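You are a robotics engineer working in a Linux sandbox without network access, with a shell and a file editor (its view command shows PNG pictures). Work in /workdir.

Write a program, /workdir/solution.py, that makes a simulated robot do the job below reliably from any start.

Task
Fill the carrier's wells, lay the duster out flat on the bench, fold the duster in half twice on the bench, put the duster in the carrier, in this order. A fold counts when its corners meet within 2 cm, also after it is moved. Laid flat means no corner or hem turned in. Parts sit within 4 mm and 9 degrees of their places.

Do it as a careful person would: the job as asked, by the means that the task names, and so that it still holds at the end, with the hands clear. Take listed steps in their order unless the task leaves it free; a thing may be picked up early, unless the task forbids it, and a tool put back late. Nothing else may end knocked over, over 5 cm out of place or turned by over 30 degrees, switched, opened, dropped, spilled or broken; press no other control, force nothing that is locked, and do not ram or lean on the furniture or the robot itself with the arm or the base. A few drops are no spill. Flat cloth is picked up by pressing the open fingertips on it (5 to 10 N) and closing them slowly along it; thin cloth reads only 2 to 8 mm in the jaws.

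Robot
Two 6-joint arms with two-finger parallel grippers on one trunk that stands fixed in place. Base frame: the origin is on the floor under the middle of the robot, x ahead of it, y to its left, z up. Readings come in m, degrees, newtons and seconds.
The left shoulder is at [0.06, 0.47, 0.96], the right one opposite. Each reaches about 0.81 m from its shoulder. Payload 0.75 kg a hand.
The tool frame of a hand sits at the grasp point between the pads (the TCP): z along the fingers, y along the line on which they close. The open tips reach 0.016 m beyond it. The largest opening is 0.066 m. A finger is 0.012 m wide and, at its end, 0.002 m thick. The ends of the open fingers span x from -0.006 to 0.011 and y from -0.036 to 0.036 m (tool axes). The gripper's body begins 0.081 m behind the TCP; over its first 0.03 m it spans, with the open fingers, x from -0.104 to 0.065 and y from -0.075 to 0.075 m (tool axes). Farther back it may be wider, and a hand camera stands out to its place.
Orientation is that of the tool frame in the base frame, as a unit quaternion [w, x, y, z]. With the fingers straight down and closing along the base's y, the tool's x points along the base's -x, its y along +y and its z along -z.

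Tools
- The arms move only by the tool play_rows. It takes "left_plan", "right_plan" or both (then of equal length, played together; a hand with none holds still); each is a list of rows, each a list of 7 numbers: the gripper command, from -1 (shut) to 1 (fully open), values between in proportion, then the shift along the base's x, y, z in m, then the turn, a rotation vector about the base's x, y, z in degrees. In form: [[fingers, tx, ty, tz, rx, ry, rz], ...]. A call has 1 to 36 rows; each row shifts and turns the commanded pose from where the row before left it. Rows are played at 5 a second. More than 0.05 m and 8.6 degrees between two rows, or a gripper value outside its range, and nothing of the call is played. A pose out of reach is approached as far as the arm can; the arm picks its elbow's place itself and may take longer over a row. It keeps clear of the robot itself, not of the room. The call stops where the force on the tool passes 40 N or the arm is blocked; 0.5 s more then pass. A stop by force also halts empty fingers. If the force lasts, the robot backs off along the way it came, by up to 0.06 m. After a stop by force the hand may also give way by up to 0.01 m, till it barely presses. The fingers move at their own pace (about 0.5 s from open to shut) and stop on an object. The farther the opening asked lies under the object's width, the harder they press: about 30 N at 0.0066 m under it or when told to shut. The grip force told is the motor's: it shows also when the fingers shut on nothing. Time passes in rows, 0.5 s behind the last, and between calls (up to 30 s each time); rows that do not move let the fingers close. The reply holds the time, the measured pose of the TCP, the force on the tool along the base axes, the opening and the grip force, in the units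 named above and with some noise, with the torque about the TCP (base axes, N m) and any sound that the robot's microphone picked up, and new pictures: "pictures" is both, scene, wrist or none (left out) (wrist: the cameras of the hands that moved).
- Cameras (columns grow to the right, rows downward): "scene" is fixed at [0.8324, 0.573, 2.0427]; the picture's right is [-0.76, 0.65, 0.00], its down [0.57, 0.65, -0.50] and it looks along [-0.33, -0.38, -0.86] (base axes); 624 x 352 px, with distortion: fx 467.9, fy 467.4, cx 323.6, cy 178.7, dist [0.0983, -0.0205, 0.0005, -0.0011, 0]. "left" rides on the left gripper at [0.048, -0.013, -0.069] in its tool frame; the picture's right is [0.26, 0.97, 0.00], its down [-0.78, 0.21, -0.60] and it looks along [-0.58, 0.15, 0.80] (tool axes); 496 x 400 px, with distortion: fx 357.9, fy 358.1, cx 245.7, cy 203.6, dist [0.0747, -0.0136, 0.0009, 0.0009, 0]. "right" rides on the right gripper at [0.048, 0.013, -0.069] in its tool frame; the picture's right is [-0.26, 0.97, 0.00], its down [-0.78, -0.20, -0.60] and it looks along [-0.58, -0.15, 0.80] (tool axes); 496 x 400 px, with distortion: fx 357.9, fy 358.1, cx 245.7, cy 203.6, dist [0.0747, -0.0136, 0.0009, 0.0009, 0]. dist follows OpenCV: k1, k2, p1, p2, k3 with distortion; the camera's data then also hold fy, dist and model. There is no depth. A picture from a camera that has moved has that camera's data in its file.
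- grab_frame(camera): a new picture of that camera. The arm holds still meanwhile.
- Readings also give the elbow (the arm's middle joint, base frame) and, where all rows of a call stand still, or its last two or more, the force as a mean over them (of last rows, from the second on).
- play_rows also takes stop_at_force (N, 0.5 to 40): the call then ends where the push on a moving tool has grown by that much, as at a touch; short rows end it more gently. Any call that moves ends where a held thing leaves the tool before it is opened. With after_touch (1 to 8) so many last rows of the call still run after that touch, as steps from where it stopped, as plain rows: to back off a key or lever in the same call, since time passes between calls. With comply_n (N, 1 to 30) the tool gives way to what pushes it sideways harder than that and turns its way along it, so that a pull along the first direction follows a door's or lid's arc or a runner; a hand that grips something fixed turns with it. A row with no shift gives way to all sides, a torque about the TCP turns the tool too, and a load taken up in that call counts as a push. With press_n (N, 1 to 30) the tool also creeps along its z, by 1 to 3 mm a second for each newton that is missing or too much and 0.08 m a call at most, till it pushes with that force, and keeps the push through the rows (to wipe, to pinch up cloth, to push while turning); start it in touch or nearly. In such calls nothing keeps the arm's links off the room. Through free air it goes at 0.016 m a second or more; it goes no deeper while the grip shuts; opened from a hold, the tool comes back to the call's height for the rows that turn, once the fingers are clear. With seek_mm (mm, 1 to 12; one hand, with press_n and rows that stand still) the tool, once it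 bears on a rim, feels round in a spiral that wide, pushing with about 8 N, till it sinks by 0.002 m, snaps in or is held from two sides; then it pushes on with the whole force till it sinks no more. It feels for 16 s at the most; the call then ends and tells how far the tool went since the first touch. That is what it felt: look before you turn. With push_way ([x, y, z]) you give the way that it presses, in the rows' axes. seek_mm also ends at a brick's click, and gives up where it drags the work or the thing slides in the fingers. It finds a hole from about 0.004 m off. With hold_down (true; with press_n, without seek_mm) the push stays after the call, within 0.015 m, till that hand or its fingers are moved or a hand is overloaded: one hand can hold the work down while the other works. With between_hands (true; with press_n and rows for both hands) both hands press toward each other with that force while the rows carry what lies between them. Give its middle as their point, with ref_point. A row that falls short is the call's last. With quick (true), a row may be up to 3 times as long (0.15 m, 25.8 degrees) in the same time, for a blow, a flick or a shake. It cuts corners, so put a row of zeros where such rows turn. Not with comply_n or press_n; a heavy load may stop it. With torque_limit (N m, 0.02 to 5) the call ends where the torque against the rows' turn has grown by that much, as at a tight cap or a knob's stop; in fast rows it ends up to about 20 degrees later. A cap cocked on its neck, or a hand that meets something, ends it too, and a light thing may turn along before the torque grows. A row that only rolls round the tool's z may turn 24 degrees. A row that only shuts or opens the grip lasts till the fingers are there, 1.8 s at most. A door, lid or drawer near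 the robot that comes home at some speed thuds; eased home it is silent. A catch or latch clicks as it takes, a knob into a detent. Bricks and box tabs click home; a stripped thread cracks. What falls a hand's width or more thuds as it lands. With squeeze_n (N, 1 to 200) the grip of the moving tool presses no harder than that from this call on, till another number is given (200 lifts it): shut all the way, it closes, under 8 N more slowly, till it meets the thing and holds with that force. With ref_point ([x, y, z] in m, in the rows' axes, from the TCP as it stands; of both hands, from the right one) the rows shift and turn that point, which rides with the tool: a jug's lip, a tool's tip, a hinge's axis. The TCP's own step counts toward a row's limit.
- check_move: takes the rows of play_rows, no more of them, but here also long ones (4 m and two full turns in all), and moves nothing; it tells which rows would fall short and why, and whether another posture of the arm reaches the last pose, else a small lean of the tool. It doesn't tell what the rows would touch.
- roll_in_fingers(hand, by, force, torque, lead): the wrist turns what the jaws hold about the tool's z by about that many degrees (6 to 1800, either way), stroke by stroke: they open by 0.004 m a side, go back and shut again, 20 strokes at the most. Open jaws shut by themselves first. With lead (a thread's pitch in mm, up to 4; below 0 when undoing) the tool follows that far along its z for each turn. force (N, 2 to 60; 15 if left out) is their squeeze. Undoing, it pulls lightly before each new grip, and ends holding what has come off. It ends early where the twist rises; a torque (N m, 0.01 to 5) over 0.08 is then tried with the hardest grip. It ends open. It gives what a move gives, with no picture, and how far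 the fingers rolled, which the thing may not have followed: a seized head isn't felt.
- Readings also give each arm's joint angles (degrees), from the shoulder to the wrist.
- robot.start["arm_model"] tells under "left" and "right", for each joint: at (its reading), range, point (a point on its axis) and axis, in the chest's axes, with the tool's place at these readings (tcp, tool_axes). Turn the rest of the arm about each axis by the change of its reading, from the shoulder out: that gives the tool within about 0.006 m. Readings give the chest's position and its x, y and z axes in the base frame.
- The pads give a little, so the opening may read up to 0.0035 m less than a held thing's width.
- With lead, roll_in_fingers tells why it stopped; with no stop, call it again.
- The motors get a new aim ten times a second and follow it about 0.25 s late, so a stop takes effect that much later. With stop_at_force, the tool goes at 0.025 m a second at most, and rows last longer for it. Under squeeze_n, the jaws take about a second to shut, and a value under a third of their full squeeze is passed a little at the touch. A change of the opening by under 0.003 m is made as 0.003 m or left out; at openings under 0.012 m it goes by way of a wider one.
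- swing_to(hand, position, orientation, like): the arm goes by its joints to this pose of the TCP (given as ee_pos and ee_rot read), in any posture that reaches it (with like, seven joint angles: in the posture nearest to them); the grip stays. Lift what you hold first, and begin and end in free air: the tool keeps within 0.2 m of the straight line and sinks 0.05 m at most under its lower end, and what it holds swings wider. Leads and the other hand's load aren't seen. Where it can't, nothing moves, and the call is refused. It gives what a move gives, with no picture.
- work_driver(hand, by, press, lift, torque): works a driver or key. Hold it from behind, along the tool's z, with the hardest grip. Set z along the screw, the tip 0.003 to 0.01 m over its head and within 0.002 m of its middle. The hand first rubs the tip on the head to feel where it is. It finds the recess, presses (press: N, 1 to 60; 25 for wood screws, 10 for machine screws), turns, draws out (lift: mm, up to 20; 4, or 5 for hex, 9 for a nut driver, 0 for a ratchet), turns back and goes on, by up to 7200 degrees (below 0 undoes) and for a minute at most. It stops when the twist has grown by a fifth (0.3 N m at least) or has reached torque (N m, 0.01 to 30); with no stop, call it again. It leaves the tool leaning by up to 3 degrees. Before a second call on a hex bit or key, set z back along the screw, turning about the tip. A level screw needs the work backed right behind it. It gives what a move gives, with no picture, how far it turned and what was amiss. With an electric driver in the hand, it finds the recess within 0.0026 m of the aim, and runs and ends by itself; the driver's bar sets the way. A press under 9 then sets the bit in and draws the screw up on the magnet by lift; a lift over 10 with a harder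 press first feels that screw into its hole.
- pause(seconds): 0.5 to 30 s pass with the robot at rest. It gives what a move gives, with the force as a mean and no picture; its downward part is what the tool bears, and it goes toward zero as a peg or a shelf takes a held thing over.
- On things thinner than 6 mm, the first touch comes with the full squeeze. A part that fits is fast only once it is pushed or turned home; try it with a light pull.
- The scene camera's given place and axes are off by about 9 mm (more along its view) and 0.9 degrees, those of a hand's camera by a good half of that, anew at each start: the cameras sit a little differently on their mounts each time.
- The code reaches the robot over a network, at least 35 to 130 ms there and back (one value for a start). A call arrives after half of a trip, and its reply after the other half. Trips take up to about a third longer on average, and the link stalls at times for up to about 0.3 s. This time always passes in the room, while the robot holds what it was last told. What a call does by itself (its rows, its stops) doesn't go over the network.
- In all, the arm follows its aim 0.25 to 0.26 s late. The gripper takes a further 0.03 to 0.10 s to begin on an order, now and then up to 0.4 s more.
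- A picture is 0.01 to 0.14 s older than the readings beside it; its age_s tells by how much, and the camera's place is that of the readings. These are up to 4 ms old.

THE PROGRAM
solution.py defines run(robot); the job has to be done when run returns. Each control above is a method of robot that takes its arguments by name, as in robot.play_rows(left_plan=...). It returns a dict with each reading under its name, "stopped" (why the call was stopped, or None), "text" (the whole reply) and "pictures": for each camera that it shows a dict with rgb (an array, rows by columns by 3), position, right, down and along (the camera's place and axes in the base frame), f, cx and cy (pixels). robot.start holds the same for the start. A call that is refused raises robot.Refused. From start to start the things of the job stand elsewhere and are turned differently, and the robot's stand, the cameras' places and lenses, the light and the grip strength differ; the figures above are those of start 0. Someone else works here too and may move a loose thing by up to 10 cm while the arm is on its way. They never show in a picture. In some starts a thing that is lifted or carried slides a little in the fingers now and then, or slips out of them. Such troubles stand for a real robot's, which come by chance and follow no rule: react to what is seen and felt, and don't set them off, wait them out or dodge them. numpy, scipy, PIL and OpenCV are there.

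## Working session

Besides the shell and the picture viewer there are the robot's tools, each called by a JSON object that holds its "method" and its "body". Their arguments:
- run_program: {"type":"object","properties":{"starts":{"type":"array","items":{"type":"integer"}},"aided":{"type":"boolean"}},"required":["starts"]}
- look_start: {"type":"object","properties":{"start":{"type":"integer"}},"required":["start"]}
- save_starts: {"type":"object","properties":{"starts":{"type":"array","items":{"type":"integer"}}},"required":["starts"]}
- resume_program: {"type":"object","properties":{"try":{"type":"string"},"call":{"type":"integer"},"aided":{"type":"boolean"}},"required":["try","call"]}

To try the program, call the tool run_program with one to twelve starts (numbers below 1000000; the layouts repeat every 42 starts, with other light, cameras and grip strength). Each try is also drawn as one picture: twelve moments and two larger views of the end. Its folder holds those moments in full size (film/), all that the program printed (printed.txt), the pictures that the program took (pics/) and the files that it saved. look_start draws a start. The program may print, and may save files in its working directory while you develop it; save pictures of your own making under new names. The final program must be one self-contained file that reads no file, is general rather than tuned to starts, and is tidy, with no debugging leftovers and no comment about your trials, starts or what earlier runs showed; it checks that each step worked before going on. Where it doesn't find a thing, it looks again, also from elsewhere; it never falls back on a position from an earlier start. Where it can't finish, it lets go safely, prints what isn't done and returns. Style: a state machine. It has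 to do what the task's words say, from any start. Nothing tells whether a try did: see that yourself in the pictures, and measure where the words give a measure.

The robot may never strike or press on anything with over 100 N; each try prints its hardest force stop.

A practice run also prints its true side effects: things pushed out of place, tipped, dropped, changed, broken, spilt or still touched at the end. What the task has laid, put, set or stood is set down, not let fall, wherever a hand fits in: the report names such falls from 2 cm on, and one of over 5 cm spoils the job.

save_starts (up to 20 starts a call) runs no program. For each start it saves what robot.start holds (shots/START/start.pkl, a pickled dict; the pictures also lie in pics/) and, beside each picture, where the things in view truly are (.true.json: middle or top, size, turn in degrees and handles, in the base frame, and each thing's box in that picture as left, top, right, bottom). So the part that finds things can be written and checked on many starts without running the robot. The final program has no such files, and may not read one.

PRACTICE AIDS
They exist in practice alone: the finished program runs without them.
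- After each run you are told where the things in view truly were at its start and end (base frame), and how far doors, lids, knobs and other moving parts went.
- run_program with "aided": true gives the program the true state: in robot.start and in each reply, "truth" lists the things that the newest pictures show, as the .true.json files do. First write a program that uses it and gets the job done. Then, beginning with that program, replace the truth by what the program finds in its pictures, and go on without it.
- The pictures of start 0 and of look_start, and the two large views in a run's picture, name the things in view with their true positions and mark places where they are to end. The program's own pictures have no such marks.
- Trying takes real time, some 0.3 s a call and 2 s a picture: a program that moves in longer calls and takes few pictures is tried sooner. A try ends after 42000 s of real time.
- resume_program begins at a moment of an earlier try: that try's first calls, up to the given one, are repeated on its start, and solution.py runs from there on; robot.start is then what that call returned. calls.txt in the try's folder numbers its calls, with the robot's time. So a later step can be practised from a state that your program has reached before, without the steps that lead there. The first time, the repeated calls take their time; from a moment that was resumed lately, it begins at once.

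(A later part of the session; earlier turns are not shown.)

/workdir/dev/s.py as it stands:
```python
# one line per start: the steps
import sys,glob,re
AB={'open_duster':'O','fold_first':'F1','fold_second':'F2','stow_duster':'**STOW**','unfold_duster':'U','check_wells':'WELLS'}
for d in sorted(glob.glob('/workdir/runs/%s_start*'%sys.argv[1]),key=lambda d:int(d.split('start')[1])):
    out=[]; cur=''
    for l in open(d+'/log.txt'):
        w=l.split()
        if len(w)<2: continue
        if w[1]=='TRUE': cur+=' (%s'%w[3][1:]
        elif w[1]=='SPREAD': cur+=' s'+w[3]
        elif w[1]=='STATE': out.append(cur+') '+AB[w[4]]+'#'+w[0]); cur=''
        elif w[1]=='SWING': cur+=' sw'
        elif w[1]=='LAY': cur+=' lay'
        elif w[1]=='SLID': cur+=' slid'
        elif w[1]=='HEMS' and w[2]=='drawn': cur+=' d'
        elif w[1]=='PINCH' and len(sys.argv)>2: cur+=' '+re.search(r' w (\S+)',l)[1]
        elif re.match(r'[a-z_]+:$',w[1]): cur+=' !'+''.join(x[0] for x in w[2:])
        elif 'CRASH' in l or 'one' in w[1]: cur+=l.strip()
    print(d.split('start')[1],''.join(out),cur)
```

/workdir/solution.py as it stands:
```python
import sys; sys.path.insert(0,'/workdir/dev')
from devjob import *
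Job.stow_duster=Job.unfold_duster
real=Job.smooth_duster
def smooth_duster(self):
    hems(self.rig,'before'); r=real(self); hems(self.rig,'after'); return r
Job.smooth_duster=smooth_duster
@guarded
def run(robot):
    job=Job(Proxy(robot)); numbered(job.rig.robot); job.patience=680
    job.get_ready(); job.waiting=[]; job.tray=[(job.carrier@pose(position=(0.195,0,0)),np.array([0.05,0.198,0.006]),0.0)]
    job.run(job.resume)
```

{"method": "run_program", "body": {"starts": [171,172,173,174,175,176,177,178,179,180,181,182], "aided": true}}

```text
start 171: the program ran to its end; ended at 748 s after 426 calls; force stops 0; side effects: none; picture: runs/237_start171/film.png
truly, at the start (base frame, m): screen spray middle [0.518, -0.439, 0.796], turned -95.0 degrees; contact cleaner middle [0.529, -0.309, 0.791], turned -95.0 degrees; dusting brush middle [0.539, -0.185, 0.784], turned -95.0 degrees; heat paste middle [0.512, -0.504, 0.767], turned -95.0 degrees; solder dispenser middle [0.523, -0.374, 0.775], turned -95.0 degrees; fuse pack middle [0.534, -0.245, 0.77], turned -95.0 degrees; duster middle [0.478, 0.112, 0.761], its own corners [[0.453, 0.121, 0.741], [0.393, 0.057, 0.761], [0.601, 0.076, 0.741], [0.523, 0.215, 0.742]], 24% lying open; bench top [0.535, -0.265, 0.74], turned -95.0 degrees; carrier top [0.347, -0.264, 0.744], turned -95.0 degrees; long steel tray middle [0.526, -0.344, 0.746], turned -95.0 degrees; house-call carrier middle [0.342, -0.329, 0.757], turned -95.0 degrees
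truly, at the end (base frame, m): screen spray middle [0.518, -0.439, 0.796], turned -95.0 degrees; contact cleaner middle [0.529, -0.309, 0.791], turned -95.0 degrees; dusting brush middle [0.539, -0.185, 0.784], turned -95.0 degrees; heat paste middle [0.512, -0.504, 0.767], turned -95.0 degrees; solder dispenser middle [0.523, -0.374, 0.775], turned -95.0 degrees; fuse pack middle [0.534, -0.245, 0.77], turned -95.0 degrees; duster middle [0.404, 0.181, 0.742], its own corners [[0.342, 0.353, 0.743], [0.324, 0.034, 0.743], [0.311, 0.02, 0.741], [0.339, 0.356, 0.741]], 51% lying open; bench top [0.535, -0.265, 0.74], turned -95.0 degrees; carrier top [0.347, -0.264, 0.744], turned -95.0 degrees; house-call carrier middle [0.342, -0.329, 0.757], turned -95.0 degrees; folded blue t-shirt middle [0.382, -0.738, 0.769], turned -94.0 degrees; folded blue t-shirt middle [0.388, -0.746, 0.749], turned -96.0 degrees; long steel tray middle [0.526, -0.344, 0.746], turned -95.0 degrees

start 172: the program ran to its end; ended at 730 s after 446 calls; force stops 0; side effects: none; picture: runs/237_start172/film.png
truly, at the start (base frame, m): screen spray middle [0.566, -0.35, 0.796], turned -93.0 degrees; contact cleaner middle [0.574, -0.22, 0.791], turned -93.0 degrees; dusting brush middle [0.581, -0.095, 0.784], turned -93.0 degrees; heat paste middle [0.562, -0.415, 0.767], turned -93.0 degrees; solder dispenser middle [0.57, -0.285, 0.775], turned -93.0 degrees; fuse pack middle [0.578, -0.155, 0.77], turned -93.0 degrees; duster middle [0.5, 0.22, 0.761], its own corners [[0.475, 0.227, 0.741], [0.417, 0.161, 0.761], [0.624, 0.187, 0.741], [0.542, 0.324, 0.742]], 24% lying open; bench top [0.57, -0.155, 0.74], turned -93.0 degrees; carrier top [0.382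, -0.161, 0.744], turned -93.0 degrees; house-call carrier middle [0.379, -0.226, 0.757], turned -93.0 degrees; long steel tray middle [0.572, -0.255, 0.746], turned -93.0 degrees; folded blue t-shirt middle [0.434, -0.634, 0.769], turned -92.0 degrees
truly, at the end (base frame, m): screen spray middle [0.566, -0.35, 0.796], turned -93.0 degrees; contact cleaner middle [0.574, -0.22, 0.791], turned -93.0 degrees; dusting brush middle [0.581, -0.095, 0.784], turned -93.0 degrees; heat paste middle [0.562, -0.415, 0.767], turned -93.0 degrees; solder dispenser middle [0.57, -0.285, 0.775], turned -93.0 degrees; fuse pack middle [0.578, -0.155, 0.77], turned -93.0 degrees; duster middle [0.39, 0.177, 0.742], its own corners [[0.311, 0.346, 0.741], [0.315, 0.01, 0.741], [0.31, 0.011, 0.747], [0.312, 0.344, 0.748]], 51% lying open; carrier top [0.382, -0.161, 0.744], turned -93.0 degrees; blue plug middle [0.341, 0.642, 0.746], turned -93.0 degrees; folded blue t-shirt middle [0.434, -0.634, 0.769], turned -92.0 degrees; folded blue t-shirt middle [0.44, -0.641, 0.749], turned -94.0 degrees; white plug middle [0.34, 0.697, 0.746], turned -93.0 degrees; blue lead middle [0.472, 0.634, 0.743]; white lead middle [0.474, 0.689, 0.743]; house-call carrier middle [0.379, -0.226, 0.757], turned -93.0 degrees

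start 173: the program ran to its end; ended at 718 s after 398 calls; force stops 0; side effects: none; picture: runs/237_start173/film.png
truly, at the start (base frame, m): screen spray middle [0.534, -0.347, 0.796], turned -98.0 degrees; contact cleaner middle [0.551, -0.218, 0.791], turned -98.0 degrees; dusting brush middle [0.567, -0.094, 0.784], turned -98.0 degrees; heat paste middle [0.525, -0.412, 0.767], turned -98.0 degrees; solder dispenser middle [0.542, -0.283, 0.775], turned -98.0 degrees; fuse pack middle [0.56, -0.154, 0.77], turned -98.0 degrees; duster middle [0.506, 0.203, 0.761], its own corners [[0.481, 0.213, 0.741], [0.419, 0.151, 0.761], [0.628, 0.162, 0.741], [0.555, 0.304, 0.742]], 24% lying open; carrier top [0.362, -0.169, 0.744], turned -97.0 degrees; folded blue t-shirt middle [0.381, -0.643, 0.769], turned -96.0 degrees; folded blue t-shirt middle [0.386, -0.651, 0.749], turned -98.0 degrees; house-call carrier middle [0.354, -0.233, 0.757], turned -97.0 degrees
truly, at the end (base frame, m): screen spray middle [0.534, -0.347, 0.796], turned -98.0 degrees; contact cleaner middle [0.551, -0.218, 0.791], turned -98.0 degrees; dusting brush middle [0.733, -0.271, 0.755], turned 116.0 degrees; heat paste middle [0.525, -0.412, 0.767], turned -98.0 degrees; solder dispenser middle [0.542, -0.283, 0.775], turned -98.0 degrees; fuse pack middle [0.56, -0.154, 0.77], turned -98.0 degrees; duster middle [0.63, 0.197, 0.752], its own corners [[0.535, 0.142, 0.744], [0.508, 0.119, 0.756], [0.635, 0.278, 0.759], [0.6, 0.182, 0.754]], 26% lying open; carrier top [0.362, -0.169, 0.744], turned -97.0 degrees; folded blue t-shirt middle [0.381, -0.643, 0.769], turned -96.0 degrees; folded blue t-shirt middle [0.386, -0.651, 0.749], turned -98.0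 degrees; house-call carrier middle [0.354, -0.233, 0.757], turned -97.0 degrees

start 174: the program ran to its end; ended at 730 s after 454 calls; force stops 0; side effects: none; picture: runs/237_start174/film.png
truly, at the start (base frame, m): screen spray middle [0.599, -0.337, 0.796], turned -90.0 degrees; contact cleaner middle [0.599, -0.207, 0.791], turned -90.0 degrees; dusting brush middle [0.599, -0.082, 0.784], turned -90.0 degrees; heat paste middle [0.598, -0.402, 0.767], turned -90.0 degrees; solder dispenser middle [0.599, -0.272, 0.775], turned -90.0 degrees; fuse pack middle [0.599, -0.142, 0.77], turned -90.0 degrees; duster middle [0.522, 0.198, 0.761], its own corners [[0.497, 0.206, 0.741], [0.438, 0.141, 0.761], [0.646, 0.164, 0.741], [0.565, 0.301, 0.742]], 24% lying open; bench top [0.586, -0.178, 0.74], turned -94.0 degrees; carrier top [0.398, -0.181, 0.744], turned -94.0 degrees; house-call carrier middle [0.394, -0.246, 0.757], turned -94.0 degrees; long steel tray middle [0.599, -0.242, 0.746], turned -90.0 degrees
truly, at the end (base frame, m): screen spray middle [0.599, -0.337, 0.796], turned -90.0 degrees; contact cleaner middle [0.599, -0.207, 0.791], turned -90.0 degrees; dusting brush middle [0.599, -0.087, 0.784], turned -87.0 degrees; heat paste middle [0.598, -0.402, 0.767], turned -90.0 degrees; solder dispenser middle [0.599, -0.272, 0.775], turned -90.0 degrees; fuse pack middle [0.599, -0.142, 0.77], turned -90.0 degrees; duster middle [0.404, 0.266, 0.745], its own corners [[0.324, 0.345, 0.741], [0.331, 0.348, 0.746], [0.327, 0.351, 0.745], [0.325, 0.346, 0.744]], 27% lying open; carrier top [0.398, -0.181, 0.744], turned -94.0 degrees; blue plug middle [0.369, 0.623, 0.746], turned -94.0 degrees; folded blue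 t-shirt middle [0.442, -0.654, 0.769], turned -92.0 degrees; white plug middle [0.37, 0.678, 0.746], turned -94.0 degrees; folded blue t-shirt middle [0.448, -0.662, 0.749], turned -95.0 degrees; blue lead middle [0.5, 0.613, 0.743]; yellow plug middle [0.382, 0.732, 0.746], turned -94.0 degrees; white lead middle [0.504, 0.668, 0.743]; house-call carrier middle [0.394, -0.246, 0.757], turned -94.0 degrees

start 175: the program ran to its end; ended at 727 s after 400 calls; force stops 0; side effects: none; picture: runs/237_start175/film.png
truly, at the start (base frame, m): screen spray middle [0.597, -0.363, 0.796], turned -90.0 degrees; contact cleaner middle [0.598, -0.233, 0.791], turned -90.0 degrees; dusting brush middle [0.599, -0.108, 0.784], turned -90.0 degrees; heat paste middle [0.596, -0.428, 0.767], turned -90.0 degrees; solder dispenser middle [0.597, -0.298, 0.775], turned -90.0 degrees; fuse pack middle [0.598, -0.168, 0.77], turned -90.0 degrees; duster middle [0.518, 0.173, 0.761], its own corners [[0.492, 0.181, 0.741], [0.434, 0.116, 0.761], [0.642, 0.14, 0.741], [0.56, 0.277, 0.742]], 24% lying open; carrier top [0.397, -0.207, 0.744], turned -93.0 degrees; folded blue t-shirt middle [0.445, -0.679, 0.769], turned -92.0 degrees; folded blue t-shirt middle [0.451, -0.687, 0.749], turned -95.0 degrees
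truly, at the end (base frame, m): screen spray middle [0.597, -0.363, 0.796], turned -90.0 degrees; contact cleaner middle [0.598, -0.233, 0.791], turned -90.0 degrees; dusting brush middle [0.599, -0.108, 0.784], turned -89.0 degrees; heat paste middle [0.596, -0.428, 0.767], turned -90.0 degrees; solder dispenser middle [0.597, -0.298, 0.775], turned -90.0 degrees; fuse pack middle [0.598, -0.168, 0.77], turned -90.0 degrees; duster middle [0.447, 0.135, 0.741], its own corners [[0.266, -0.007, 0.742], [0.578, -0.03, 0.741], [0.633, 0.279, 0.741], [0.302, 0.317, 0.748]], 99% lying open; carrier top [0.397, -0.207, 0.744], turned -93.0 degrees; blue plug middle [0.362, 0.597, 0.746], turned -93.0 degrees; folded blue t-shirt middle [0.445, -0.679, 0.769], turned -92.0 degrees; folded blue t-shirt middle [0.451, -0.687, 0.749], turned -95.0 degrees; house-call carrier middle [0.394, -0.271, 0.757], turned -93.0 degrees

start 176: the program ran to its end; ended at 774 s after 480 calls; force stops 0; side effects: none; picture: runs/237_start176/film.png
truly, at the start (base frame, m): screen spray middle [0.598, -0.262, 0.796], turned -87.0 degrees; contact cleaner middle [0.59, -0.132, 0.791], turned -87.0 degrees; dusting brush middle [0.583, -0.008, 0.784], turned -87.0 degrees; heat paste middle [0.602, -0.327, 0.767], turned -87.0 degrees; solder dispenser middle [0.594, -0.197, 0.775], turned -87.0 degrees; fuse pack middle [0.586, -0.067, 0.77], turned -87.0 degrees; duster middle [0.507, 0.261, 0.761], its own corners [[0.482, 0.269, 0.741], [0.424, 0.203, 0.761], [0.631, 0.228, 0.741], [0.549, 0.365, 0.742]], 24% lying open; carrier top [0.387, -0.119, 0.744], turned -93.0 degrees; folded blue t-shirt middle [0.436, -0.592, 0.769], turned -92.0 degrees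; folded blue t-shirt middle [0.442, -0.6, 0.749], turned -95.0 degrees; long steel tray middle [0.592, -0.167, 0.746], turned -87.0 degrees; house-call carrier middle [0.383, -0.184, 0.757], turned -93.0 degrees
truly, at the end (base frame, m): screen spray middle [0.598, -0.262, 0.796], turned -87.0 degrees; contact cleaner middle [0.59, -0.132, 0.791], turned -87.0 degrees; dusting brush middle [0.583, -0.008, 0.784], turned -87.0 degrees; heat paste middle [0.602, -0.327, 0.767], turned -87.0 degrees; solder dispenser middle [0.594, -0.197, 0.775], turned -87.0 degrees; fuse pack middle [0.586, -0.067, 0.77], turned -87.0 degrees; duster middle [0.443, 0.208, 0.741], its own corners [[0.595, 0.034, 0.751], [0.619, 0.363, 0.743], [0.287, 0.384, 0.741], [0.266, 0.055, 0.747]], 100% lying open; carrier top [0.387, -0.119, 0.744], turned -93.0 degrees; folded blue t-shirt middle [0.436, -0.592, 0.769], turned -92.0 degrees; folded blue t-shirt middle [0.442, -0.6, 0.749], turned -95.0 degrees; house-call carrier middle [0.383, -0.184, 0.757], turned -93.0 degrees

start 177: the program ran to its end; ended at 740 s after 418 calls; force stops 0; side effects: none; picture: runs/237_start177/film.png
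truly, at the start (base frame, m): screen spray middle [0.525, -0.404, 0.796], turned -94.0 degrees; contact cleaner middle [0.535, -0.275, 0.791], turned -94.0 degrees; dusting brush middle [0.544, -0.15, 0.784], turned -94.0 degrees; heat paste middle [0.52, -0.469, 0.767], turned -94.0 degrees; solder dispenser middle [0.53, -0.34, 0.775], turned -94.0 degrees; fuse pack middle [0.54, -0.21, 0.77], turned -94.0 degrees; duster middle [0.48, 0.147, 0.761], its own corners [[0.455, 0.155, 0.741], [0.396, 0.09, 0.761], [0.603, 0.111, 0.741], [0.524, 0.25, 0.742]], 24% lying open; bench top [0.541, -0.23, 0.74], turned -94.0 degrees; carrier top [0.353, -0.231, 0.744], turned -94.0 degrees; long steel tray middle [0.532, -0.31, 0.746], turned -94.0 degrees; house-call carrier middle [0.348, -0.296, 0.757], turned -94.0 degrees
truly, at the end (base frame, m): screen spray middle [0.525, -0.404, 0.796], turned -94.0 degrees; contact cleaner middle [0.535, -0.275, 0.791], turned -94.0 degrees; dusting brush middle [0.544, -0.15, 0.784], turned -95.0 degrees; heat paste middle [0.52, -0.469, 0.767], turned -94.0 degrees; solder dispenser middle [0.53, -0.34, 0.775], turned -94.0 degrees; fuse pack middle [0.54, -0.21, 0.77], turned -94.0 degrees; duster middle [0.579, 0.157, 0.748], its own corners [[0.615, 0.27, 0.749], [0.587, 0.009, 0.755], [0.616, 0.264, 0.75], [0.381, 0.248, 0.754]], 40% lying open; carrier top [0.353, -0.231, 0.744], turned -94.0 degrees; folded blue t-shirt middle [0.392, -0.705, 0.769], turned -93.0 degrees; house-call carrier middle [0.348, -0.296, 0.757], turned -94.0 degrees; folded blue t-shirt middle [0.398, -0.712, 0.749], turned -96.0 degrees; long steel tray middle [0.532, -0.31, 0.746], turned -94.0 degrees

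start 178: the program ran to its end; ended at 717 s after 413 calls; force stops 0; side effects: none; picture: runs/237_start178/film.png
truly, at the start (base frame, m): screen spray middle [0.515, -0.437, 0.796], turned -96.0 degrees; contact cleaner middle [0.527, -0.307, 0.791], turned -96.0 degrees; dusting brush middle [0.539, -0.183, 0.784], turned -96.0 degrees; heat paste middle [0.508, -0.501, 0.767], turned -96.0 degrees; solder dispenser middle [0.521, -0.372, 0.775], turned -96.0 degrees; fuse pack middle [0.534, -0.242, 0.77], turned -96.0 degrees; duster middle [0.482, 0.115, 0.761], its own corners [[0.457, 0.124, 0.741], [0.397, 0.061, 0.761], [0.605, 0.077, 0.741], [0.529, 0.217, 0.742]], 24% lying open; bench top [0.534, -0.263, 0.74], turned -96.0 degrees; carrier top [0.346, -0.259, 0.744], turned -96.0 degrees; house-call carrier middle [0.34, -0.324, 0.757], turned -96.0 degrees; long steel tray middle [0.524, -0.342, 0.746], turned -96.0 degrees; folded blue t-shirt middle [0.375, -0.734, 0.769], turned -94.0 degrees; folded blue t-shirt middle [0.38, -0.741, 0.749], turned -97.0 degrees
truly, at the end (base frame, m): screen spray middle [0.515, -0.437, 0.796], turned -96.0 degrees; contact cleaner middle [0.527, -0.307, 0.791], turned -96.0 degrees; dusting brush middle [0.539, -0.183, 0.784], turned -96.0 degrees; heat paste middle [0.508, -0.501, 0.767], turned -96.0 degrees; solder dispenser middle [0.521, -0.372, 0.775], turned -96.0 degrees; fuse pack middle [0.534, -0.242, 0.77], turned -96.0 degrees; duster middle [0.464, 0.136, 0.741], its own corners [[0.283, -0.01, 0.742], [0.612, -0.047, 0.741], [0.647, 0.285, 0.741], [0.313, 0.317, 0.742]], 98% lying open; bench top [0.534, -0.263, 0.74], turned -96.0 degrees; carrier top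 [0.346, -0.259, 0.744], turned -96.0 degrees; blue plug middle [0.344, 0.545, 0.746], turned -96.0 degrees; white plug middle [0.346, 0.6, 0.746], turned -96.0 degrees; yellow plug middle [0.36, 0.654, 0.746], turned -96.0 degrees; blue lead middle [0.474, 0.531, 0.743]; white lead middle [0.479, 0.585, 0.743]; house-call carrier middle [0.34, -0.324, 0.757], turned -96.0 degrees; folded blue t-shirt middle [0.375, -0.734, 0.769], turned -94.0 degrees

start 179: the program ran to its end; ended at 719 s after 439 calls; force stops 0; side effects: none; picture: runs/237_start179/film.png
truly, at the start (base frame, m): screen spray middle [0.58, -0.371, 0.796], turned -89.0 degrees; contact cleaner middle [0.578, -0.241, 0.791], turned -89.0 degrees; dusting brush middle [0.575, -0.116, 0.784], turned -89.0 degrees; heat paste middle [0.581, -0.436, 0.767], turned -89.0 degrees; solder dispenser middle [0.579, -0.306, 0.775], turned -89.0 degrees; fuse pack middle [0.576, -0.176, 0.77], turned -89.0 degrees; duster middle [0.504, 0.181, 0.761], its own corners [[0.478, 0.189, 0.741], [0.42, 0.124, 0.761], [0.627, 0.146, 0.741], [0.547, 0.284, 0.742]], 24% lying open; bench top [0.567, -0.195, 0.74], turned -94.0 degrees; carrier top [0.379, -0.198, 0.744], turned -94.0 degrees; house-call carrier middle [0.374, -0.262, 0.757], turned -94.0 degrees; long steel tray middle [0.578, -0.276, 0.746], turned -89.0 degrees
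truly, at the end (base frame, m): screen spray middle [0.58, -0.374, 0.796], turned -89.0 degrees; contact cleaner middle [0.577, -0.244, 0.791], turned -89.0 degrees; dusting brush middle [0.586, -0.12, 0.784], turned -89.0 degrees; heat paste middle [0.581, -0.439, 0.767], turned -89.0 degrees; solder dispenser middle [0.578, -0.309, 0.775], turned -89.0 degrees; fuse pack middle [0.576, -0.179, 0.77], turned -89.0 degrees; duster middle [0.397, 0.188, 0.742], its own corners [[0.33, 0.358, 0.75], [0.332, 0.36, 0.741], [0.307, 0.028, 0.741], [0.309, 0.033, 0.752]], 49% lying open; carrier top [0.379, -0.198, 0.744], turned -94.0 degrees; blue plug middle [0.352, 0.606, 0.746], turned -94.0 degrees; white plug middle [0.353, 0.661, 0.746], turned -94.0 degrees; folded blue t-shirt middle [0.421, -0.671, 0.769], turned -93.0 degrees; blue lead middle [0.483, 0.596, 0.743]; folded blue t-shirt middle [0.427, -0.679, 0.749], turned -95.0 degrees; white lead middle [0.487, 0.651, 0.743]; house-call carrier middle [0.374, -0.262, 0.757], turned -94.0 degrees; long steel tray middle [0.578, -0.279, 0.746], turned -89.0 degrees

start 180: the program ran to its end; ended at 700 s after 432 calls; force stops 0; side effects: none; picture: runs/237_start180/film.png
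truly, at the start (base frame, m): screen spray middle [0.544, -0.329, 0.796], turned -93.0 degrees; contact cleaner middle [0.551, -0.199, 0.791], turned -93.0 degrees; dusting brush middle [0.557, -0.074, 0.784], turned -93.0 degrees; heat paste middle [0.541, -0.394, 0.767], turned -93.0 degrees; solder dispenser middle [0.548, -0.264, 0.775], turned -93.0 degrees; fuse pack middle [0.554, -0.134, 0.77], turned -93.0 degrees; duster middle [0.479, 0.223, 0.761], its own corners [[0.453, 0.231, 0.741], [0.395, 0.166, 0.761], [0.602, 0.188, 0.741], [0.522, 0.326, 0.742]], 24% lying open; bench top [0.542, -0.154, 0.74], turned -94.0 degrees; carrier top [0.354, -0.156, 0.744], turned -94.0 degrees; folded blue t-shirt middle [0.397, -0.629, 0.769], turned -93.0 degrees; folded blue t-shirt middle [0.403, -0.637, 0.749], turned -95.0 degrees
truly, at the end (base frame, m): screen spray middle [0.544, -0.329, 0.796], turned -93.0 degrees; contact cleaner middle [0.551, -0.199, 0.791], turned -93.0 degrees; dusting brush middle [0.559, -0.073, 0.784], turned -97.0 degrees; heat paste middle [0.541, -0.394, 0.767], turned -93.0 degrees; solder dispenser middle [0.548, -0.264, 0.775], turned -93.0 degrees; fuse pack middle [0.554, -0.134, 0.77], turned -93.0 degrees; duster middle [0.402, 0.287, 0.746], its own corners [[0.329, 0.372, 0.741], [0.325, 0.369, 0.753], [0.334, 0.376, 0.748], [0.339, 0.37, 0.745]], 27% lying open; bench top [0.542, -0.154, 0.74], turned -94.0 degrees; carrier top [0.354, -0.156, 0.744], turned -94.0 degrees; folded blue t-shirt middle [0.397, -0.629, 0.769], turned -93.0 degrees; blue plug middle [0.327, 0.648, 0.746], turned -94.0 degrees; blue lead middle [0.458, 0.638, 0.743]; white plug middle [0.327, 0.703, 0.746], turned -94.0 degrees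; white lead middle [0.461, 0.692, 0.743]; yellow plug middle [0.34, 0.757, 0.746], turned -94.0 degrees; house-call carrier middle [0.35, -0.221, 0.757], turned -94.0 degrees

start 181: the program ran to its end; ended at 718 s after 421 calls; force stops 0; side effects: none; picture: runs/237_start181/film.png
truly, at the start (base frame, m): screen spray middle [0.601, -0.429, 0.796], turned -87.0 degrees; contact cleaner middle [0.593, -0.299, 0.791], turned -87.0 degrees; dusting brush middle [0.585, -0.174, 0.784], turned -87.0 degrees; heat paste middle [0.605, -0.494, 0.767], turned -87.0 degrees; solder dispenser middle [0.597, -0.364, 0.775], turned -87.0 degrees; fuse pack middle [0.589, -0.234, 0.77], turned -87.0 degrees; duster middle [0.482, 0.097, 0.761], its own corners [[0.456, 0.102, 0.741], [0.404, 0.032, 0.761], [0.609, 0.074, 0.741], [0.515, 0.204, 0.742]], 24% lying open; bench top [0.582, -0.272, 0.74], turned -88.0 degrees; carrier top [0.395, -0.292, 0.744], turned -88.0 degrees; house-call carrier middle [0.397, -0.357, 0.757], turned -88.0 degrees; long steel tray middle [0.595, -0.334, 0.746], turned -87.0 degrees
truly, at the end (base frame, m): screen spray middle [0.601, -0.429, 0.796], turned -87.0 degrees; contact cleaner middle [0.593, -0.299, 0.791], turned -87.0 degrees; dusting brush middle [0.585, -0.174, 0.784], turned -87.0 degrees; heat paste middle [0.605, -0.494, 0.767], turned -87.0 degrees; solder dispenser middle [0.597, -0.364, 0.775], turned -87.0 degrees; fuse pack middle [0.589, -0.234, 0.77], turned -87.0 degrees; duster middle [0.386, 0.251, 0.744], its own corners [[0.313, 0.332, 0.742], [0.318, 0.334, 0.741], [0.311, 0.33, 0.75], [0.311, 0.342, 0.743]], 27% lying open; carrier top [0.395, -0.292, 0.744], turned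 -88.0 degrees; house-call carrier middle [0.397, -0.357, 0.757], turned -88.0 degrees; folded blue t-shirt middle [0.484, -0.759, 0.769], turned -87.0 degrees; folded blue t-shirt middle [0.491, -0.766, 0.749], turned -90.0 degrees; long steel tray middle [0.595, -0.334, 0.746], turned -87.0 degrees

start 182: the program ran to its end; ended at 706 s after 418 calls; force stops 0; side effects: none; picture: runs/237_start182/film.png
truly, at the start (base frame, m): screen spray middle [0.599, -0.329, 0.796], turned -85.0 degrees; contact cleaner middle [0.588, -0.2, 0.791], turned -85.0 degrees; dusting brush middle [0.578, -0.075, 0.784], turned -85.0 degrees; heat paste middle [0.604, -0.394, 0.767], turned -85.0 degrees; solder dispenser middle [0.594, -0.264, 0.775], turned -85.0 degrees; fuse pack middle [0.583, -0.135, 0.77], turned -85.0 degrees; duster middle [0.451, 0.187, 0.761], its own corners [[0.425, 0.191, 0.741], [0.378, 0.116, 0.761], [0.579, 0.175, 0.741], [0.475, 0.296, 0.742]], 24% lying open; bench top [0.58, -0.172, 0.74], turned -84.0 degrees; carrier top [0.395, -0.208, 0.744], turned -84.0 degrees; folded blue t-shirt middle [0.522, -0.666, 0.769], turned -82.0 degrees; folded blue t-shirt middle [0.529, -0.672, 0.749], turned -85.0 degrees
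truly, at the end (base frame, m): screen spray middle [0.599, -0.331, 0.796], turned -85.0 degrees; contact cleaner middle [0.588, -0.202, 0.791], turned -85.0 degrees; dusting brush middle [0.902, -0.153, 0.755], turned 173.0 degrees; heat paste middle [0.605, -0.396, 0.767], turned -85.0 degrees; solder dispenser middle [0.593, -0.266, 0.775], turned -85.0 degrees; fuse pack middle [0.582, -0.137, 0.77], turned -85.0 degrees; duster middle [0.431, 0.146, 0.741], its own corners [[0.267, 0.313, 0.747], [0.263, -0.01, 0.747], [0.595, -0.021, 0.745], [0.6, 0.312, 0.741]], 100% lying open; bench top [0.58, -0.172, 0.74], turned -84.0 degrees; carrier top [0.395, -0.208, 0.744], turned -84.0 degrees; blue lead middle [0.357, 0.592, 0.743]; blue plug middle [0.227, 0.579, 0.746], turned -84.0 degrees; white lead middle [0.351, 0.646, 0.743]; white plug middle [0.217, 0.633, 0.746], turned -84.0 degrees; blue plug middle [0.487, 0.608, 0.746], turned -84.0 degrees; yellow lead middle [0.345, 0.701, 0.743]; white plug middle [0.484, 0.663, 0.746], turned -84.0 degrees
```

```bash
cd /workdir/dev; python3 build.py; for d in ../runs/237_*; do echo -n "${d: -3} "; grep -h "STATE\|^ *[0-9]* [a-z_]*: " $d/log.txt | awk '/STATE/{printf "%s:%s@%s ", $4,substr($5,1,6),substr($6,3); next}{printf "[%s %s %s %s] ", $(NF-3),$(NF-2),$(NF-1),$NF}' | sed 's/None://g'; echo; done
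```

```text
2564 lines
unbound set()
unused [] []
171 open_d@76 open_d@97 0:fold_f@198 0:unfold@321 0:fold_f@370 1:fold_s@480 1:unfold@526 0:unfold@551 0:unfold@624 0:fold_f@686 
172 open_d@74 open_d@95 0:fold_f@188 [where it was seen] 0:fold_f@261 [does not lie straight] 0:fold_f@402 1:fold_s@510 1:unfold@554 0:unfold@584 0:unfold@608 0:fold_f@670 
173 open_d@75 open_d@96 open_d@166 open_d@233 [out of the fingers] open_d@305 open_d@376 open_d@401 open_d@472 open_d@509 open_d@596 open_d@665 open_d@684 
174 open_d@74 open_d@94 0:fold_f@162 1:fold_s@268 1:fold_s@292 2:unfold@361 0:unfold@384 0:fold_f@409 [does not lie straight] 0:unfold@526 0:fold_f@588 1:fold_s@690 
175 open_d@75 open_d@96 0:fold_f@189 1:fold_s@338 1:unfold@399 0:unfold@433 0:unfold@479 [out of the fingers] open_d@541 open_d@603 open_d@673 
176 open_d@74 open_d@94 open_d@158 0:fold_f@250 0:unfold@317 open_d@373 open_d@392 open_d@449 open_d@485 open_d@503 open_d@567 open_d@582 0:fold_f@662 [does not lie straight] 
177 open_d@76 open_d@95 0:fold_f@165 1:fold_s@297 2:unfold@369 0:unfold@393 0:fold_f@424 1:fold_s@534 2:unfold@602 0:unfold@627 0:unfold@680 
178 open_d@76 open_d@95 0:fold_f@162 1:fold_s@266 2:unfold@332 0:unfold@391 0:unfold@418 open_d@438 open_d@510 open_d@533 open_d@601 open_d@664 
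179 open_d@75 open_d@95 open_d@199 0:fold_f@276 1:fold_s@381 1:unfold@448 0:unfold@472 0:unfold@501 open_d@566 0:fold_f@660 
180 open_d@80 open_d@98 0:fold_f@181 1:fold_s@300 1:fold_s@324 1:unfold@367 0:unfold@396 0:fold_f@432 [does not lie straight] 0:fold_f@556 1:fold_s@661 
181 open_d@76 open_d@98 0:fold_f@166 1:fold_s@290 1:fold_s@312 1:unfold@357 0:unfold@382 0:unfold@406 open_d@426 open_d@488 0:fold_f@569 1:fold_s@676 
182 open_d@80 open_d@98 open_d@191 0:fold_f@280 1:fold_s@382 [the duster stayed behind] 1:fold_s@462 1:unfold@521 0:unfold@547 0:unfold@572 open_d@634 
```

```bash
cd /workdir; ls -la solution.py dev/old/built_c21a.py; cmp solution.py dev/old/built_c21a.py && echo same; ls runs | grep '^237' ; cd dev; wc -l a_core.py b_sight.py c_parts.py d_setup.py e_cloth.py g_job.py
```

```text
-rw-r--r-- 1 agent agent 133526 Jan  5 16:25 dev/old/built_c21a.py
-rw-r--r-- 1 agent agent 133526 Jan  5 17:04 solution.py
same
237_start171
237_start172
237_start173
237_start174
237_start175
237_start176
237_start177
237_start178
237_start179
237_start180
237_start181
237_start182
   673 a_core.py
   229 b_sight.py
   336 c_parts.py
    76 d_setup.py
   980 e_cloth.py
   306 g_job.py
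  2600 total
```

```bash
cd /workdir/dev; cat g_job.py; cat t96.py; cat t97.py
```

```text
from e_cloth import *


# ---------------------------------------------------------------- the state machine

MOST_TRIES = 7       # at one step, in a row


class Job:
    """Each state is a method that does one step, checks it and returns the next state."""

    patience = 3600     # seconds

    def __init__(self, robot):
        self.rig = Rig(robot)
        self.calibration = Calibration(self.rig)
        self.parts = make_parts()
        self.waiting = list(self.parts)
        self.tray = []          # as an obstacle, once the parts have been seen on it
        self.held = self.goals = None       # the carried part in the tool frame, and where it may go
        self.outline = self.expected = None     # the duster as last seen, and where to look for it next
        self.folds = None       # as last seen, since it lay flat; None: it has to be laid out
        self.layings = 0        # moves to lay it out; each leaves its corners a little rounder
        self.buried = []        # just after the second fold: the corners under it
        self.peelings = 0       # tries in a row to undo a bad fold
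        self.stalls = 0         # steps in a row that have left its folds as they were
        self.hands = ClothHands(self.rig)
        self.opener = Opener(self.hands)
        self.setbacks = collections.Counter()       # of each state, in a row
        self.calibrated = self.parts_seen = self.stowed = self.stuck = False

    @property
    def carrier(self):
        return self.calibration.carrier

    def run(self, state):
        while state is not None:
            try:
                done, state = state, state()
                self.setbacks[done] = 0
            except (Setback, self.rig.robot.Refused) as setback:
                print(f"{state.__name__}: {setback}")
                self.setbacks[state] += 1
                self.stuck = self.stuck or self.setbacks[state] > MOST_TRIES
                state = {self.recover: self.open_hands, self.open_hands: None, self.finish: None}.get(state, self.recover)
            if state == self.resume and (self.stuck or self.rig.reply["time"] > self.patience):
                state = self.finish
        self.report()

    def resume(self):
        """With empty hands: on to the first step that is not done."""
        if not self.calibrated:
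            return self.get_ready
        if self.waiting:
            return self.take_part if self.parts_seen else self.find_parts
        return self.inspect_duster

    def recover(self):
        """After a setback: set down what is held."""
        self.parts_seen = False
        if self.hands.holds:
            self.hands.put_down()
        else:
            let_go(self.rig)
        return self.open_hands

    def open_hands(self):
        rig = self.rig
        for arm in rig.arms:
            if arm.width < GAPE - 0.01:
                rig.set_grip(arm, GAPE)
            if self.waiting:
                rise(rig, arm)
            else:
                rig.move({arm: clear_of_bench(arm)}, speed=0.1)
        self.hands.holds.clear()
        return self.resume

    def finish(self):
        park(self.rig, *self.rig.arms)

    def report(self):
        undone = [f"the {part.name} is not in its well" for part in self.waiting]
        if self.folds != 2:
            undone.append("the duster is not laid flat and folded twice" if self.folds is None else "the duster is not folded twice")
        if not self.stowed:
            undone.append("the duster is not in the carrier")
        print("Not done: " + "; ".join(undone) + "." if undone else "Done.")

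    def get_ready(self):
        rig = self.rig
        park(rig, rig.left, rig.right)
        guess = guess_carrier(rig)
        for arm, angles in ((rig.right, RIGHT_ANGLES), (rig.left, LEFT_ANGLES)):
            calibrate_fingers(rig, self.calibration, arm)
            calibrate_arm(rig, self.calibration, arm, guess, angles)
            park(rig, arm)
        self.calibrated = True
        return self.resume

    # -------- the wells

    def solids(self, part, margin=0.0):
        return carrier_solids(self.carrier) + [solid(other, margin if other in self.waiting else margin / 2)
                                               for other in self.parts if other is not part and other.frame is not None]

    @property
    def glance(self):
        """A turn of the hand, so that each new try sees the parts from another side."""
        return (0, 50, -50)[self.setbacks[self.take_part] % 3]

    def look_at_wells(self, spot, distance, yaw=0.0):
        view, maps = look_down(self.rig, self.rig.right, spot, distance, yaw - 0.7 * self.rig.right.toward(spot))
        follow_carrier(self.calibration, view)
        for part in set(self.parts) - set(self.waiting):
            part.frame = well_frame(self.carrier, part.name)
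        return view, maps

    def find_parts(self):
        """Look over the bench round the carrier until every loose part has been seen."""
        scores = dict.fromkeys(self.waiting, SURE)
        spots = [part.middle for part in self.waiting[:1] if part.frame is not None] + list(apply(self.carrier, [
            (0.2, 0.11, 0.03), (0.2, 0.0, 0.03), (0.2, -0.11, 0.03), (0.04, 0.07, 0), (0.02, -0.11, 0), (0.2, 0.22, 0),
            (0.3, 0.1, 0), (0.3, -0.1, 0), (0.2, -0.24, 0), (0.0, -0.25, 0), (-0.06, 0.07, 0), (0.02, 0.26, 0)]))
        for number, spot in enumerate(spots):
            view, maps = look_down(self.rig, self.rig.right, spot, 0.34, self.glance / 2 - 0.7 * self.rig.right.toward(spot))
            for part in self.waiting:
                if scores[part] < 0.68:
                    scores[part] = part.find(view, maps, scores[part], part.handled or number > 2)
            if min(scores.values()) > (0.55 if number < 5 else SURE):
                break
        for part in self.waiting:
            if scores[part] == SURE:
                part.frame = None
        self.waiting.sort(key=lambda part: part.frame is None)
        if not self.tray and self.waiting[0].frame is not None:
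            self.tray = [tray_solid(self.carrier, [part for part in self.waiting if part.frame is not None])]
        self.parts_seen = True
        return self.take_part

    def take_part(self):
        rig, arm, part = self.rig, self.rig.right, self.waiting[0]
        if part.frame is None:
            raise Setback(f"the {part.name} is not found")
        if part.handled:
            self.look_at_wells(apply(self.carrier, WELLS_MIDDLE), 0.3)
        view, maps = look_down(rig, arm, part.middle, 0.21, self.glance - 0.5 * arm.toward(part.middle))
        if part.find(view, maps, SURE) == SURE:
            raise Setback(f"the {part.name} is no longer where it was seen")
        if part.fallen:
            hide_ring(view, self.carrier, part)
            part.find(view, maps, SURE)
        well, part.handled = well_frame(self.carrier, part.name), True
        if length(apply(part.frame, UP * part.height) - apply(well, UP * part.height)) < 0.008:
            return self.check_part
        print(part.name, 'score', part.frame[:3, 3], part.frame[:3, 2], part.fallen)  # DEV
        hold, self.goals = plan_move(arm, part, self.carrier, self.solids(part, 0.003))
        if hold is None:
            self.waiting.append(self.waiting.pop(0))
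            raise Setback(f"there is no room to take the {part.name}")
        grasp(rig, arm, part, hold)
        self.held = in_fingers(rig, arm, part, inverse(hold))
        return self.place_part

    def place_part(self):
        """Stand the part in its well or, where the grip does not allow that, in the compartment to take it anew."""
        rig, arm, part = self.rig, self.rig.right, self.waiting[0]
        aside = apply(self.carrier, COMPARTMENT)
        for goals in (self.goals, standing_aside(self.carrier, True), [part.frame]):
            _, goal = cheapest(arm, part, goals, inverse(self.held), SPARE / 2, self.solids(part))
            way_ = None if goal is None else plan_carry(arm, part, self.held, goal @ inverse(self.held), self.solids(part, 0.012), aside)
            if way_ is not None:
                for leg in (way_[0], way_[1:], shifted(goal @ inverse(self.held), UP * 0.038)):
                    rig.move({arm: leg}, speed=0.1)
                    still_held(arm, part)
                self.held = in_fingers(rig, arm, part, self.held)
                if set_down(rig, arm, part, self.held, goal):
                    part.frame, part.fallen = goal, bool(goal[2, 2] < 0.5)
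                    return self.check_part if length(gap(goal, well_frame(self.carrier, part.name))[3:]) < 0.005 else self.resume
        raise Setback(f"the {part.name} cannot be set down")

    def check_part(self):
        part = self.waiting[0]
        spot = 0.6 * part.middle + 0.4 * apply(self.carrier, WELLS_MIDDLE)
        for yaw in (0, 30):
            view, maps = self.look_at_wells(spot, 0.26, yaw)
            if seated(part, view, maps, well_frame(self.carrier, part.name)):
                self.waiting.pop(0)
                return self.resume
        raise Setback(f"the {part.name} is not seen in its well")

    # -------- the duster

    def neat_folds(self):
        """How often the duster is seen to be neatly folded; None if it is not, nor lies flat within reach."""
        outline = self.outline
        folds = outline.folds({0: 0.004, 1: 0.009, 2: 0.02}.get(self.folds, min(0.0008 * self.layings, 0.007)))
        if folds == 0 and self.hands.overhang(outline.rim).max() > 0:
            return None
        for index, most in {1: ((0, 0.034), (3, 0.034)), 2: ((3, 0.017), (2, 0.026))}.get(folds, ()):
            if corner_spread(self.rig, outline.corners(), index, self.buried) > most + 0.004 * (folds == self.folds):
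                return None
        return folds

    def inspect_duster(self):
        self.hands.carrier, self.hands.solids = self.carrier, self.solids(None) + self.tray
        self.outline = find_duster(self.rig, self.carrier, self.expected)
        return self.smooth_duster if self.hands.pinched and self.outline.loose_corners() else self.judge_duster

    def smooth_duster(self):
        self.expected, self.hands.pinched = self.outline.middle, False
        draw(self.rig, self.outline, 'curled')  # DEV
        for corner in self.outline.loose_corners():
            self.hands.smooth(*corner)
        self.outline = find_duster(self.rig, self.carrier, self.expected)
        self.buried = [point + self.outline.middle - self.expected for point in self.buried]
        return self.judge_duster

    def judge_duster(self):
        """Go on with the step that the duster is seen to be ready for."""
        self.expected, folds = self.outline.middle, self.neat_folds()
        draw(self.rig, self.outline, str(folds))  # DEV
        self.buried = []
        self.stowed = abs(apply(inverse(self.carrier), self.outline.rim) - COMPARTMENT)[:, :2].max() < 0.115
        self.stalls = self.stalls + 1 if folds is not None and folds == self.folds and not self.stowed else 0
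        step = self.duster_step(folds) if self.stalls < MOST_TRIES else self.unfold_duster
        checkpoint(self, step)  # DEV
        return step

    def duster_step(self, folds):
        if folds is not None and folds <= (0 if self.folds is None else self.folds + 1):
            self.folds = folds
            return (self.fold_first, self.fold_second, self.check_wells if self.stowed else self.stow_duster)[folds]
        if self.folds is None:
            return self.open_duster
        return self.fold_first if self.peelings and self.outline.near_hem_free() else self.unfold_duster

    def unfold_duster(self):
        """Undo the last fold, which came out badly. Where that is not possible, the duster has to be laid out anew."""
        area, tools = self.outline.area / SIDE ** 2, None
        if 0.2 < area < 0.32 and self.peelings == 0:        # folded twice: the top corner goes back to the right
            tools = self.hands.peeling(self.outline, (0.05, -0.035), (0.05, -0.305))
        elif 0.32 < area < 0.47 and self.peelings == 1:     # after that: the lower left corner is laid bare
            tools = self.hands.peeling(self.outline, (0.055, -0.032), (0.275, -0.04))
        elif 0.47 < area < 0.6 and self.peelings < 2:       # folded once
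            tools = self.hands.peeling(self.outline, (0.05, -SIDE / 2), (0.27, -SIDE / 2))
        if tools is None:
            self.folds, self.peelings = None, 0
            self.opener.begin(folded=area < 0.4)
            return self.open_duster
        self.folds, self.peelings = 0, self.peelings + 1
        self.hands.peel(tools)
        self.expected = (self.expected + at_height(tools[-1][:3, 3], BENCH)) / 2
        return self.resume

    def open_duster(self):
        self.layings += 1
        self.opener.step(self.outline)
        self.expected = apply(lane(self.carrier, 0.275, -0.01), (0.15, 0.15, 0))
        return self.resume

    def fold_first(self):
        self.peelings = 0
        self.hands.take_hem(*self.outline.near_tips())
        self.hands.fold_square()
        self.expected = at_height((self.rig.left.tip + self.rig.right.tip) / 2, BENCH) + (SIDE / 4, 0, 0)
        return self.resume

    def fold_second(self):
        corners, self.peelings = self.outline.corners(), 0
        if not self.hands.strip_at_hand(corners):
            self.hands.shift_strip(corners)
        else:
            self.stalls += 2        # each pinch curls the hem, so there are fewer tries
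            self.buried = self.hands.fold_strip(corners, self.setbacks[self.fold_second])
            self.expected = (self.expected + corners[2:].mean(0)) / 2
        return self.resume

    def stow_duster(self):
        corners, place, behind = self.outline.corners(), self.hands.loading_place(), self.carrier[:3, 1]
        middle = apply(self.carrier, COMPARTMENT)
        if length(self.outline.middle - middle) < 0.1:
            self.hands.shift_packet(self.rig.right, corners + UP * FLOOR, middle - SIDE / 4 * behind)
        elif not self.hands.crease_at_hand(corners):
            self.hands.shift_packet(self.rig.left, corners, place)
            self.expected = place + SIDE / 4 * behind
        else:
            self.hands.stow_packet(corners)
            self.expected = middle
        return self.resume

    def check_wells(self):
        """At the end: see that every part still stands in its well."""
        missed = self.parts
        for yaw in (0, 30, -30):
            view, maps = self.look_at_wells(apply(self.carrier, WELLS_MIDDLE), 0.28, yaw)
            missed = [part for part in missed if not seated(part, view, maps, well_frame(self.carrier, part.name))]
            if not missed:
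                return self.finish
        self.waiting = missed
        raise Setback(f"the {missed[0].name} is no longer seen in its well")


def run(robot):
    job = Job(robot)
    job.run(job.resume)
# decisions against truth
import sys,glob,re
for d in sorted(glob.glob('/workdir/runs/%s_start*'%sys.argv[1])):
    S=[]; last=None
    for l in open(d+'/log.txt'):
        if 'SHAPE' in l: S=[]; shape=l
        if 'SPREAD' in l: S.append(l.split()[-1])
        if 'TRUE open' in l: t=l
        if 'STATE' in l:
            a=float(shape.split()[3])/0.335**2; P=[int(float(x)) for x in re.search(r'\) \[(.*?)\]',t)[1].split()]; Z=re.search(r'z \[(.*?)\]',t)[1].replace('.','').split()
            kind='packet' if max(P)<60 else 'strip' if sorted(P)[1]<60 and .47<a<.56 else None
            row=(kind,l.split()[4])
            if kind and row!=last: print(d[-3:],l.split()[0],kind,'true',max(P) if kind=='packet' else sorted(P)[:2],'z',*Z,'seen',*S,l.split()[4])
            last=row
import sys,glob,re,os,cv2,numpy as np
from devjob import *
ims=[]
for d in sorted(sum((glob.glob('/workdir/runs/%s_start*'%r) for r in sys.argv[1:]),[])):
    if not os.path.exists(d+'/log.txt'): continue
    L=open(d+'/log.txt').read().split('\n'); one=[]; two=[]; edge=0
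    for i,l in enumerate(L):
        if 'EDGE' in l: edge=i
        if 'PINCH l' in l:
            w=float(re.search(r' w (\S+)',l)[1])
            if i-edge<4:
                res=next((x for x in L[i:] if 'TRUE open' in x),None); P=max(int(float(x)) for x in re.search(r'\) \[(.*?)\]',res)[1].split()) if res else -1
                two.append('%.1f>%d'%(w,P))
                b=next((x for x in L[i:i+4] if 'BEHIND' in x),None)
                if b:
                    v=getview(d+'/views/%03d_l.pkl'%int(b.split()[0])); q=v.pixels(apply(v.tool,TIP)).ravel()
                    a=cv2.getRectSubPix(np.uint8(np.clip(v.rgb[...,::-1]*1.3,0,255)),(300,300),(float(q[0]),float(q[1])))[::-1,::-1].copy(); a=cv2.resize(a,(160,160),interpolation=cv2.INTER_AREA)
                    cv2.putText(a,d[-3:]+' '+two[-1],(2,12),0,0.45,(255,255,255),1); ims.append((w,a))
            else: one.append(w)
    print(d[-12:],one,two)
ims=[a for w,a in sorted(ims,key=lambda x:x[0])]; ims+=[ims[0]*0]*(-len(ims)%10); cv2.imwrite('v.png',np.vstack([np.hstack(ims[i:i+10]) for i in range(0,len(ims),10)]))
```

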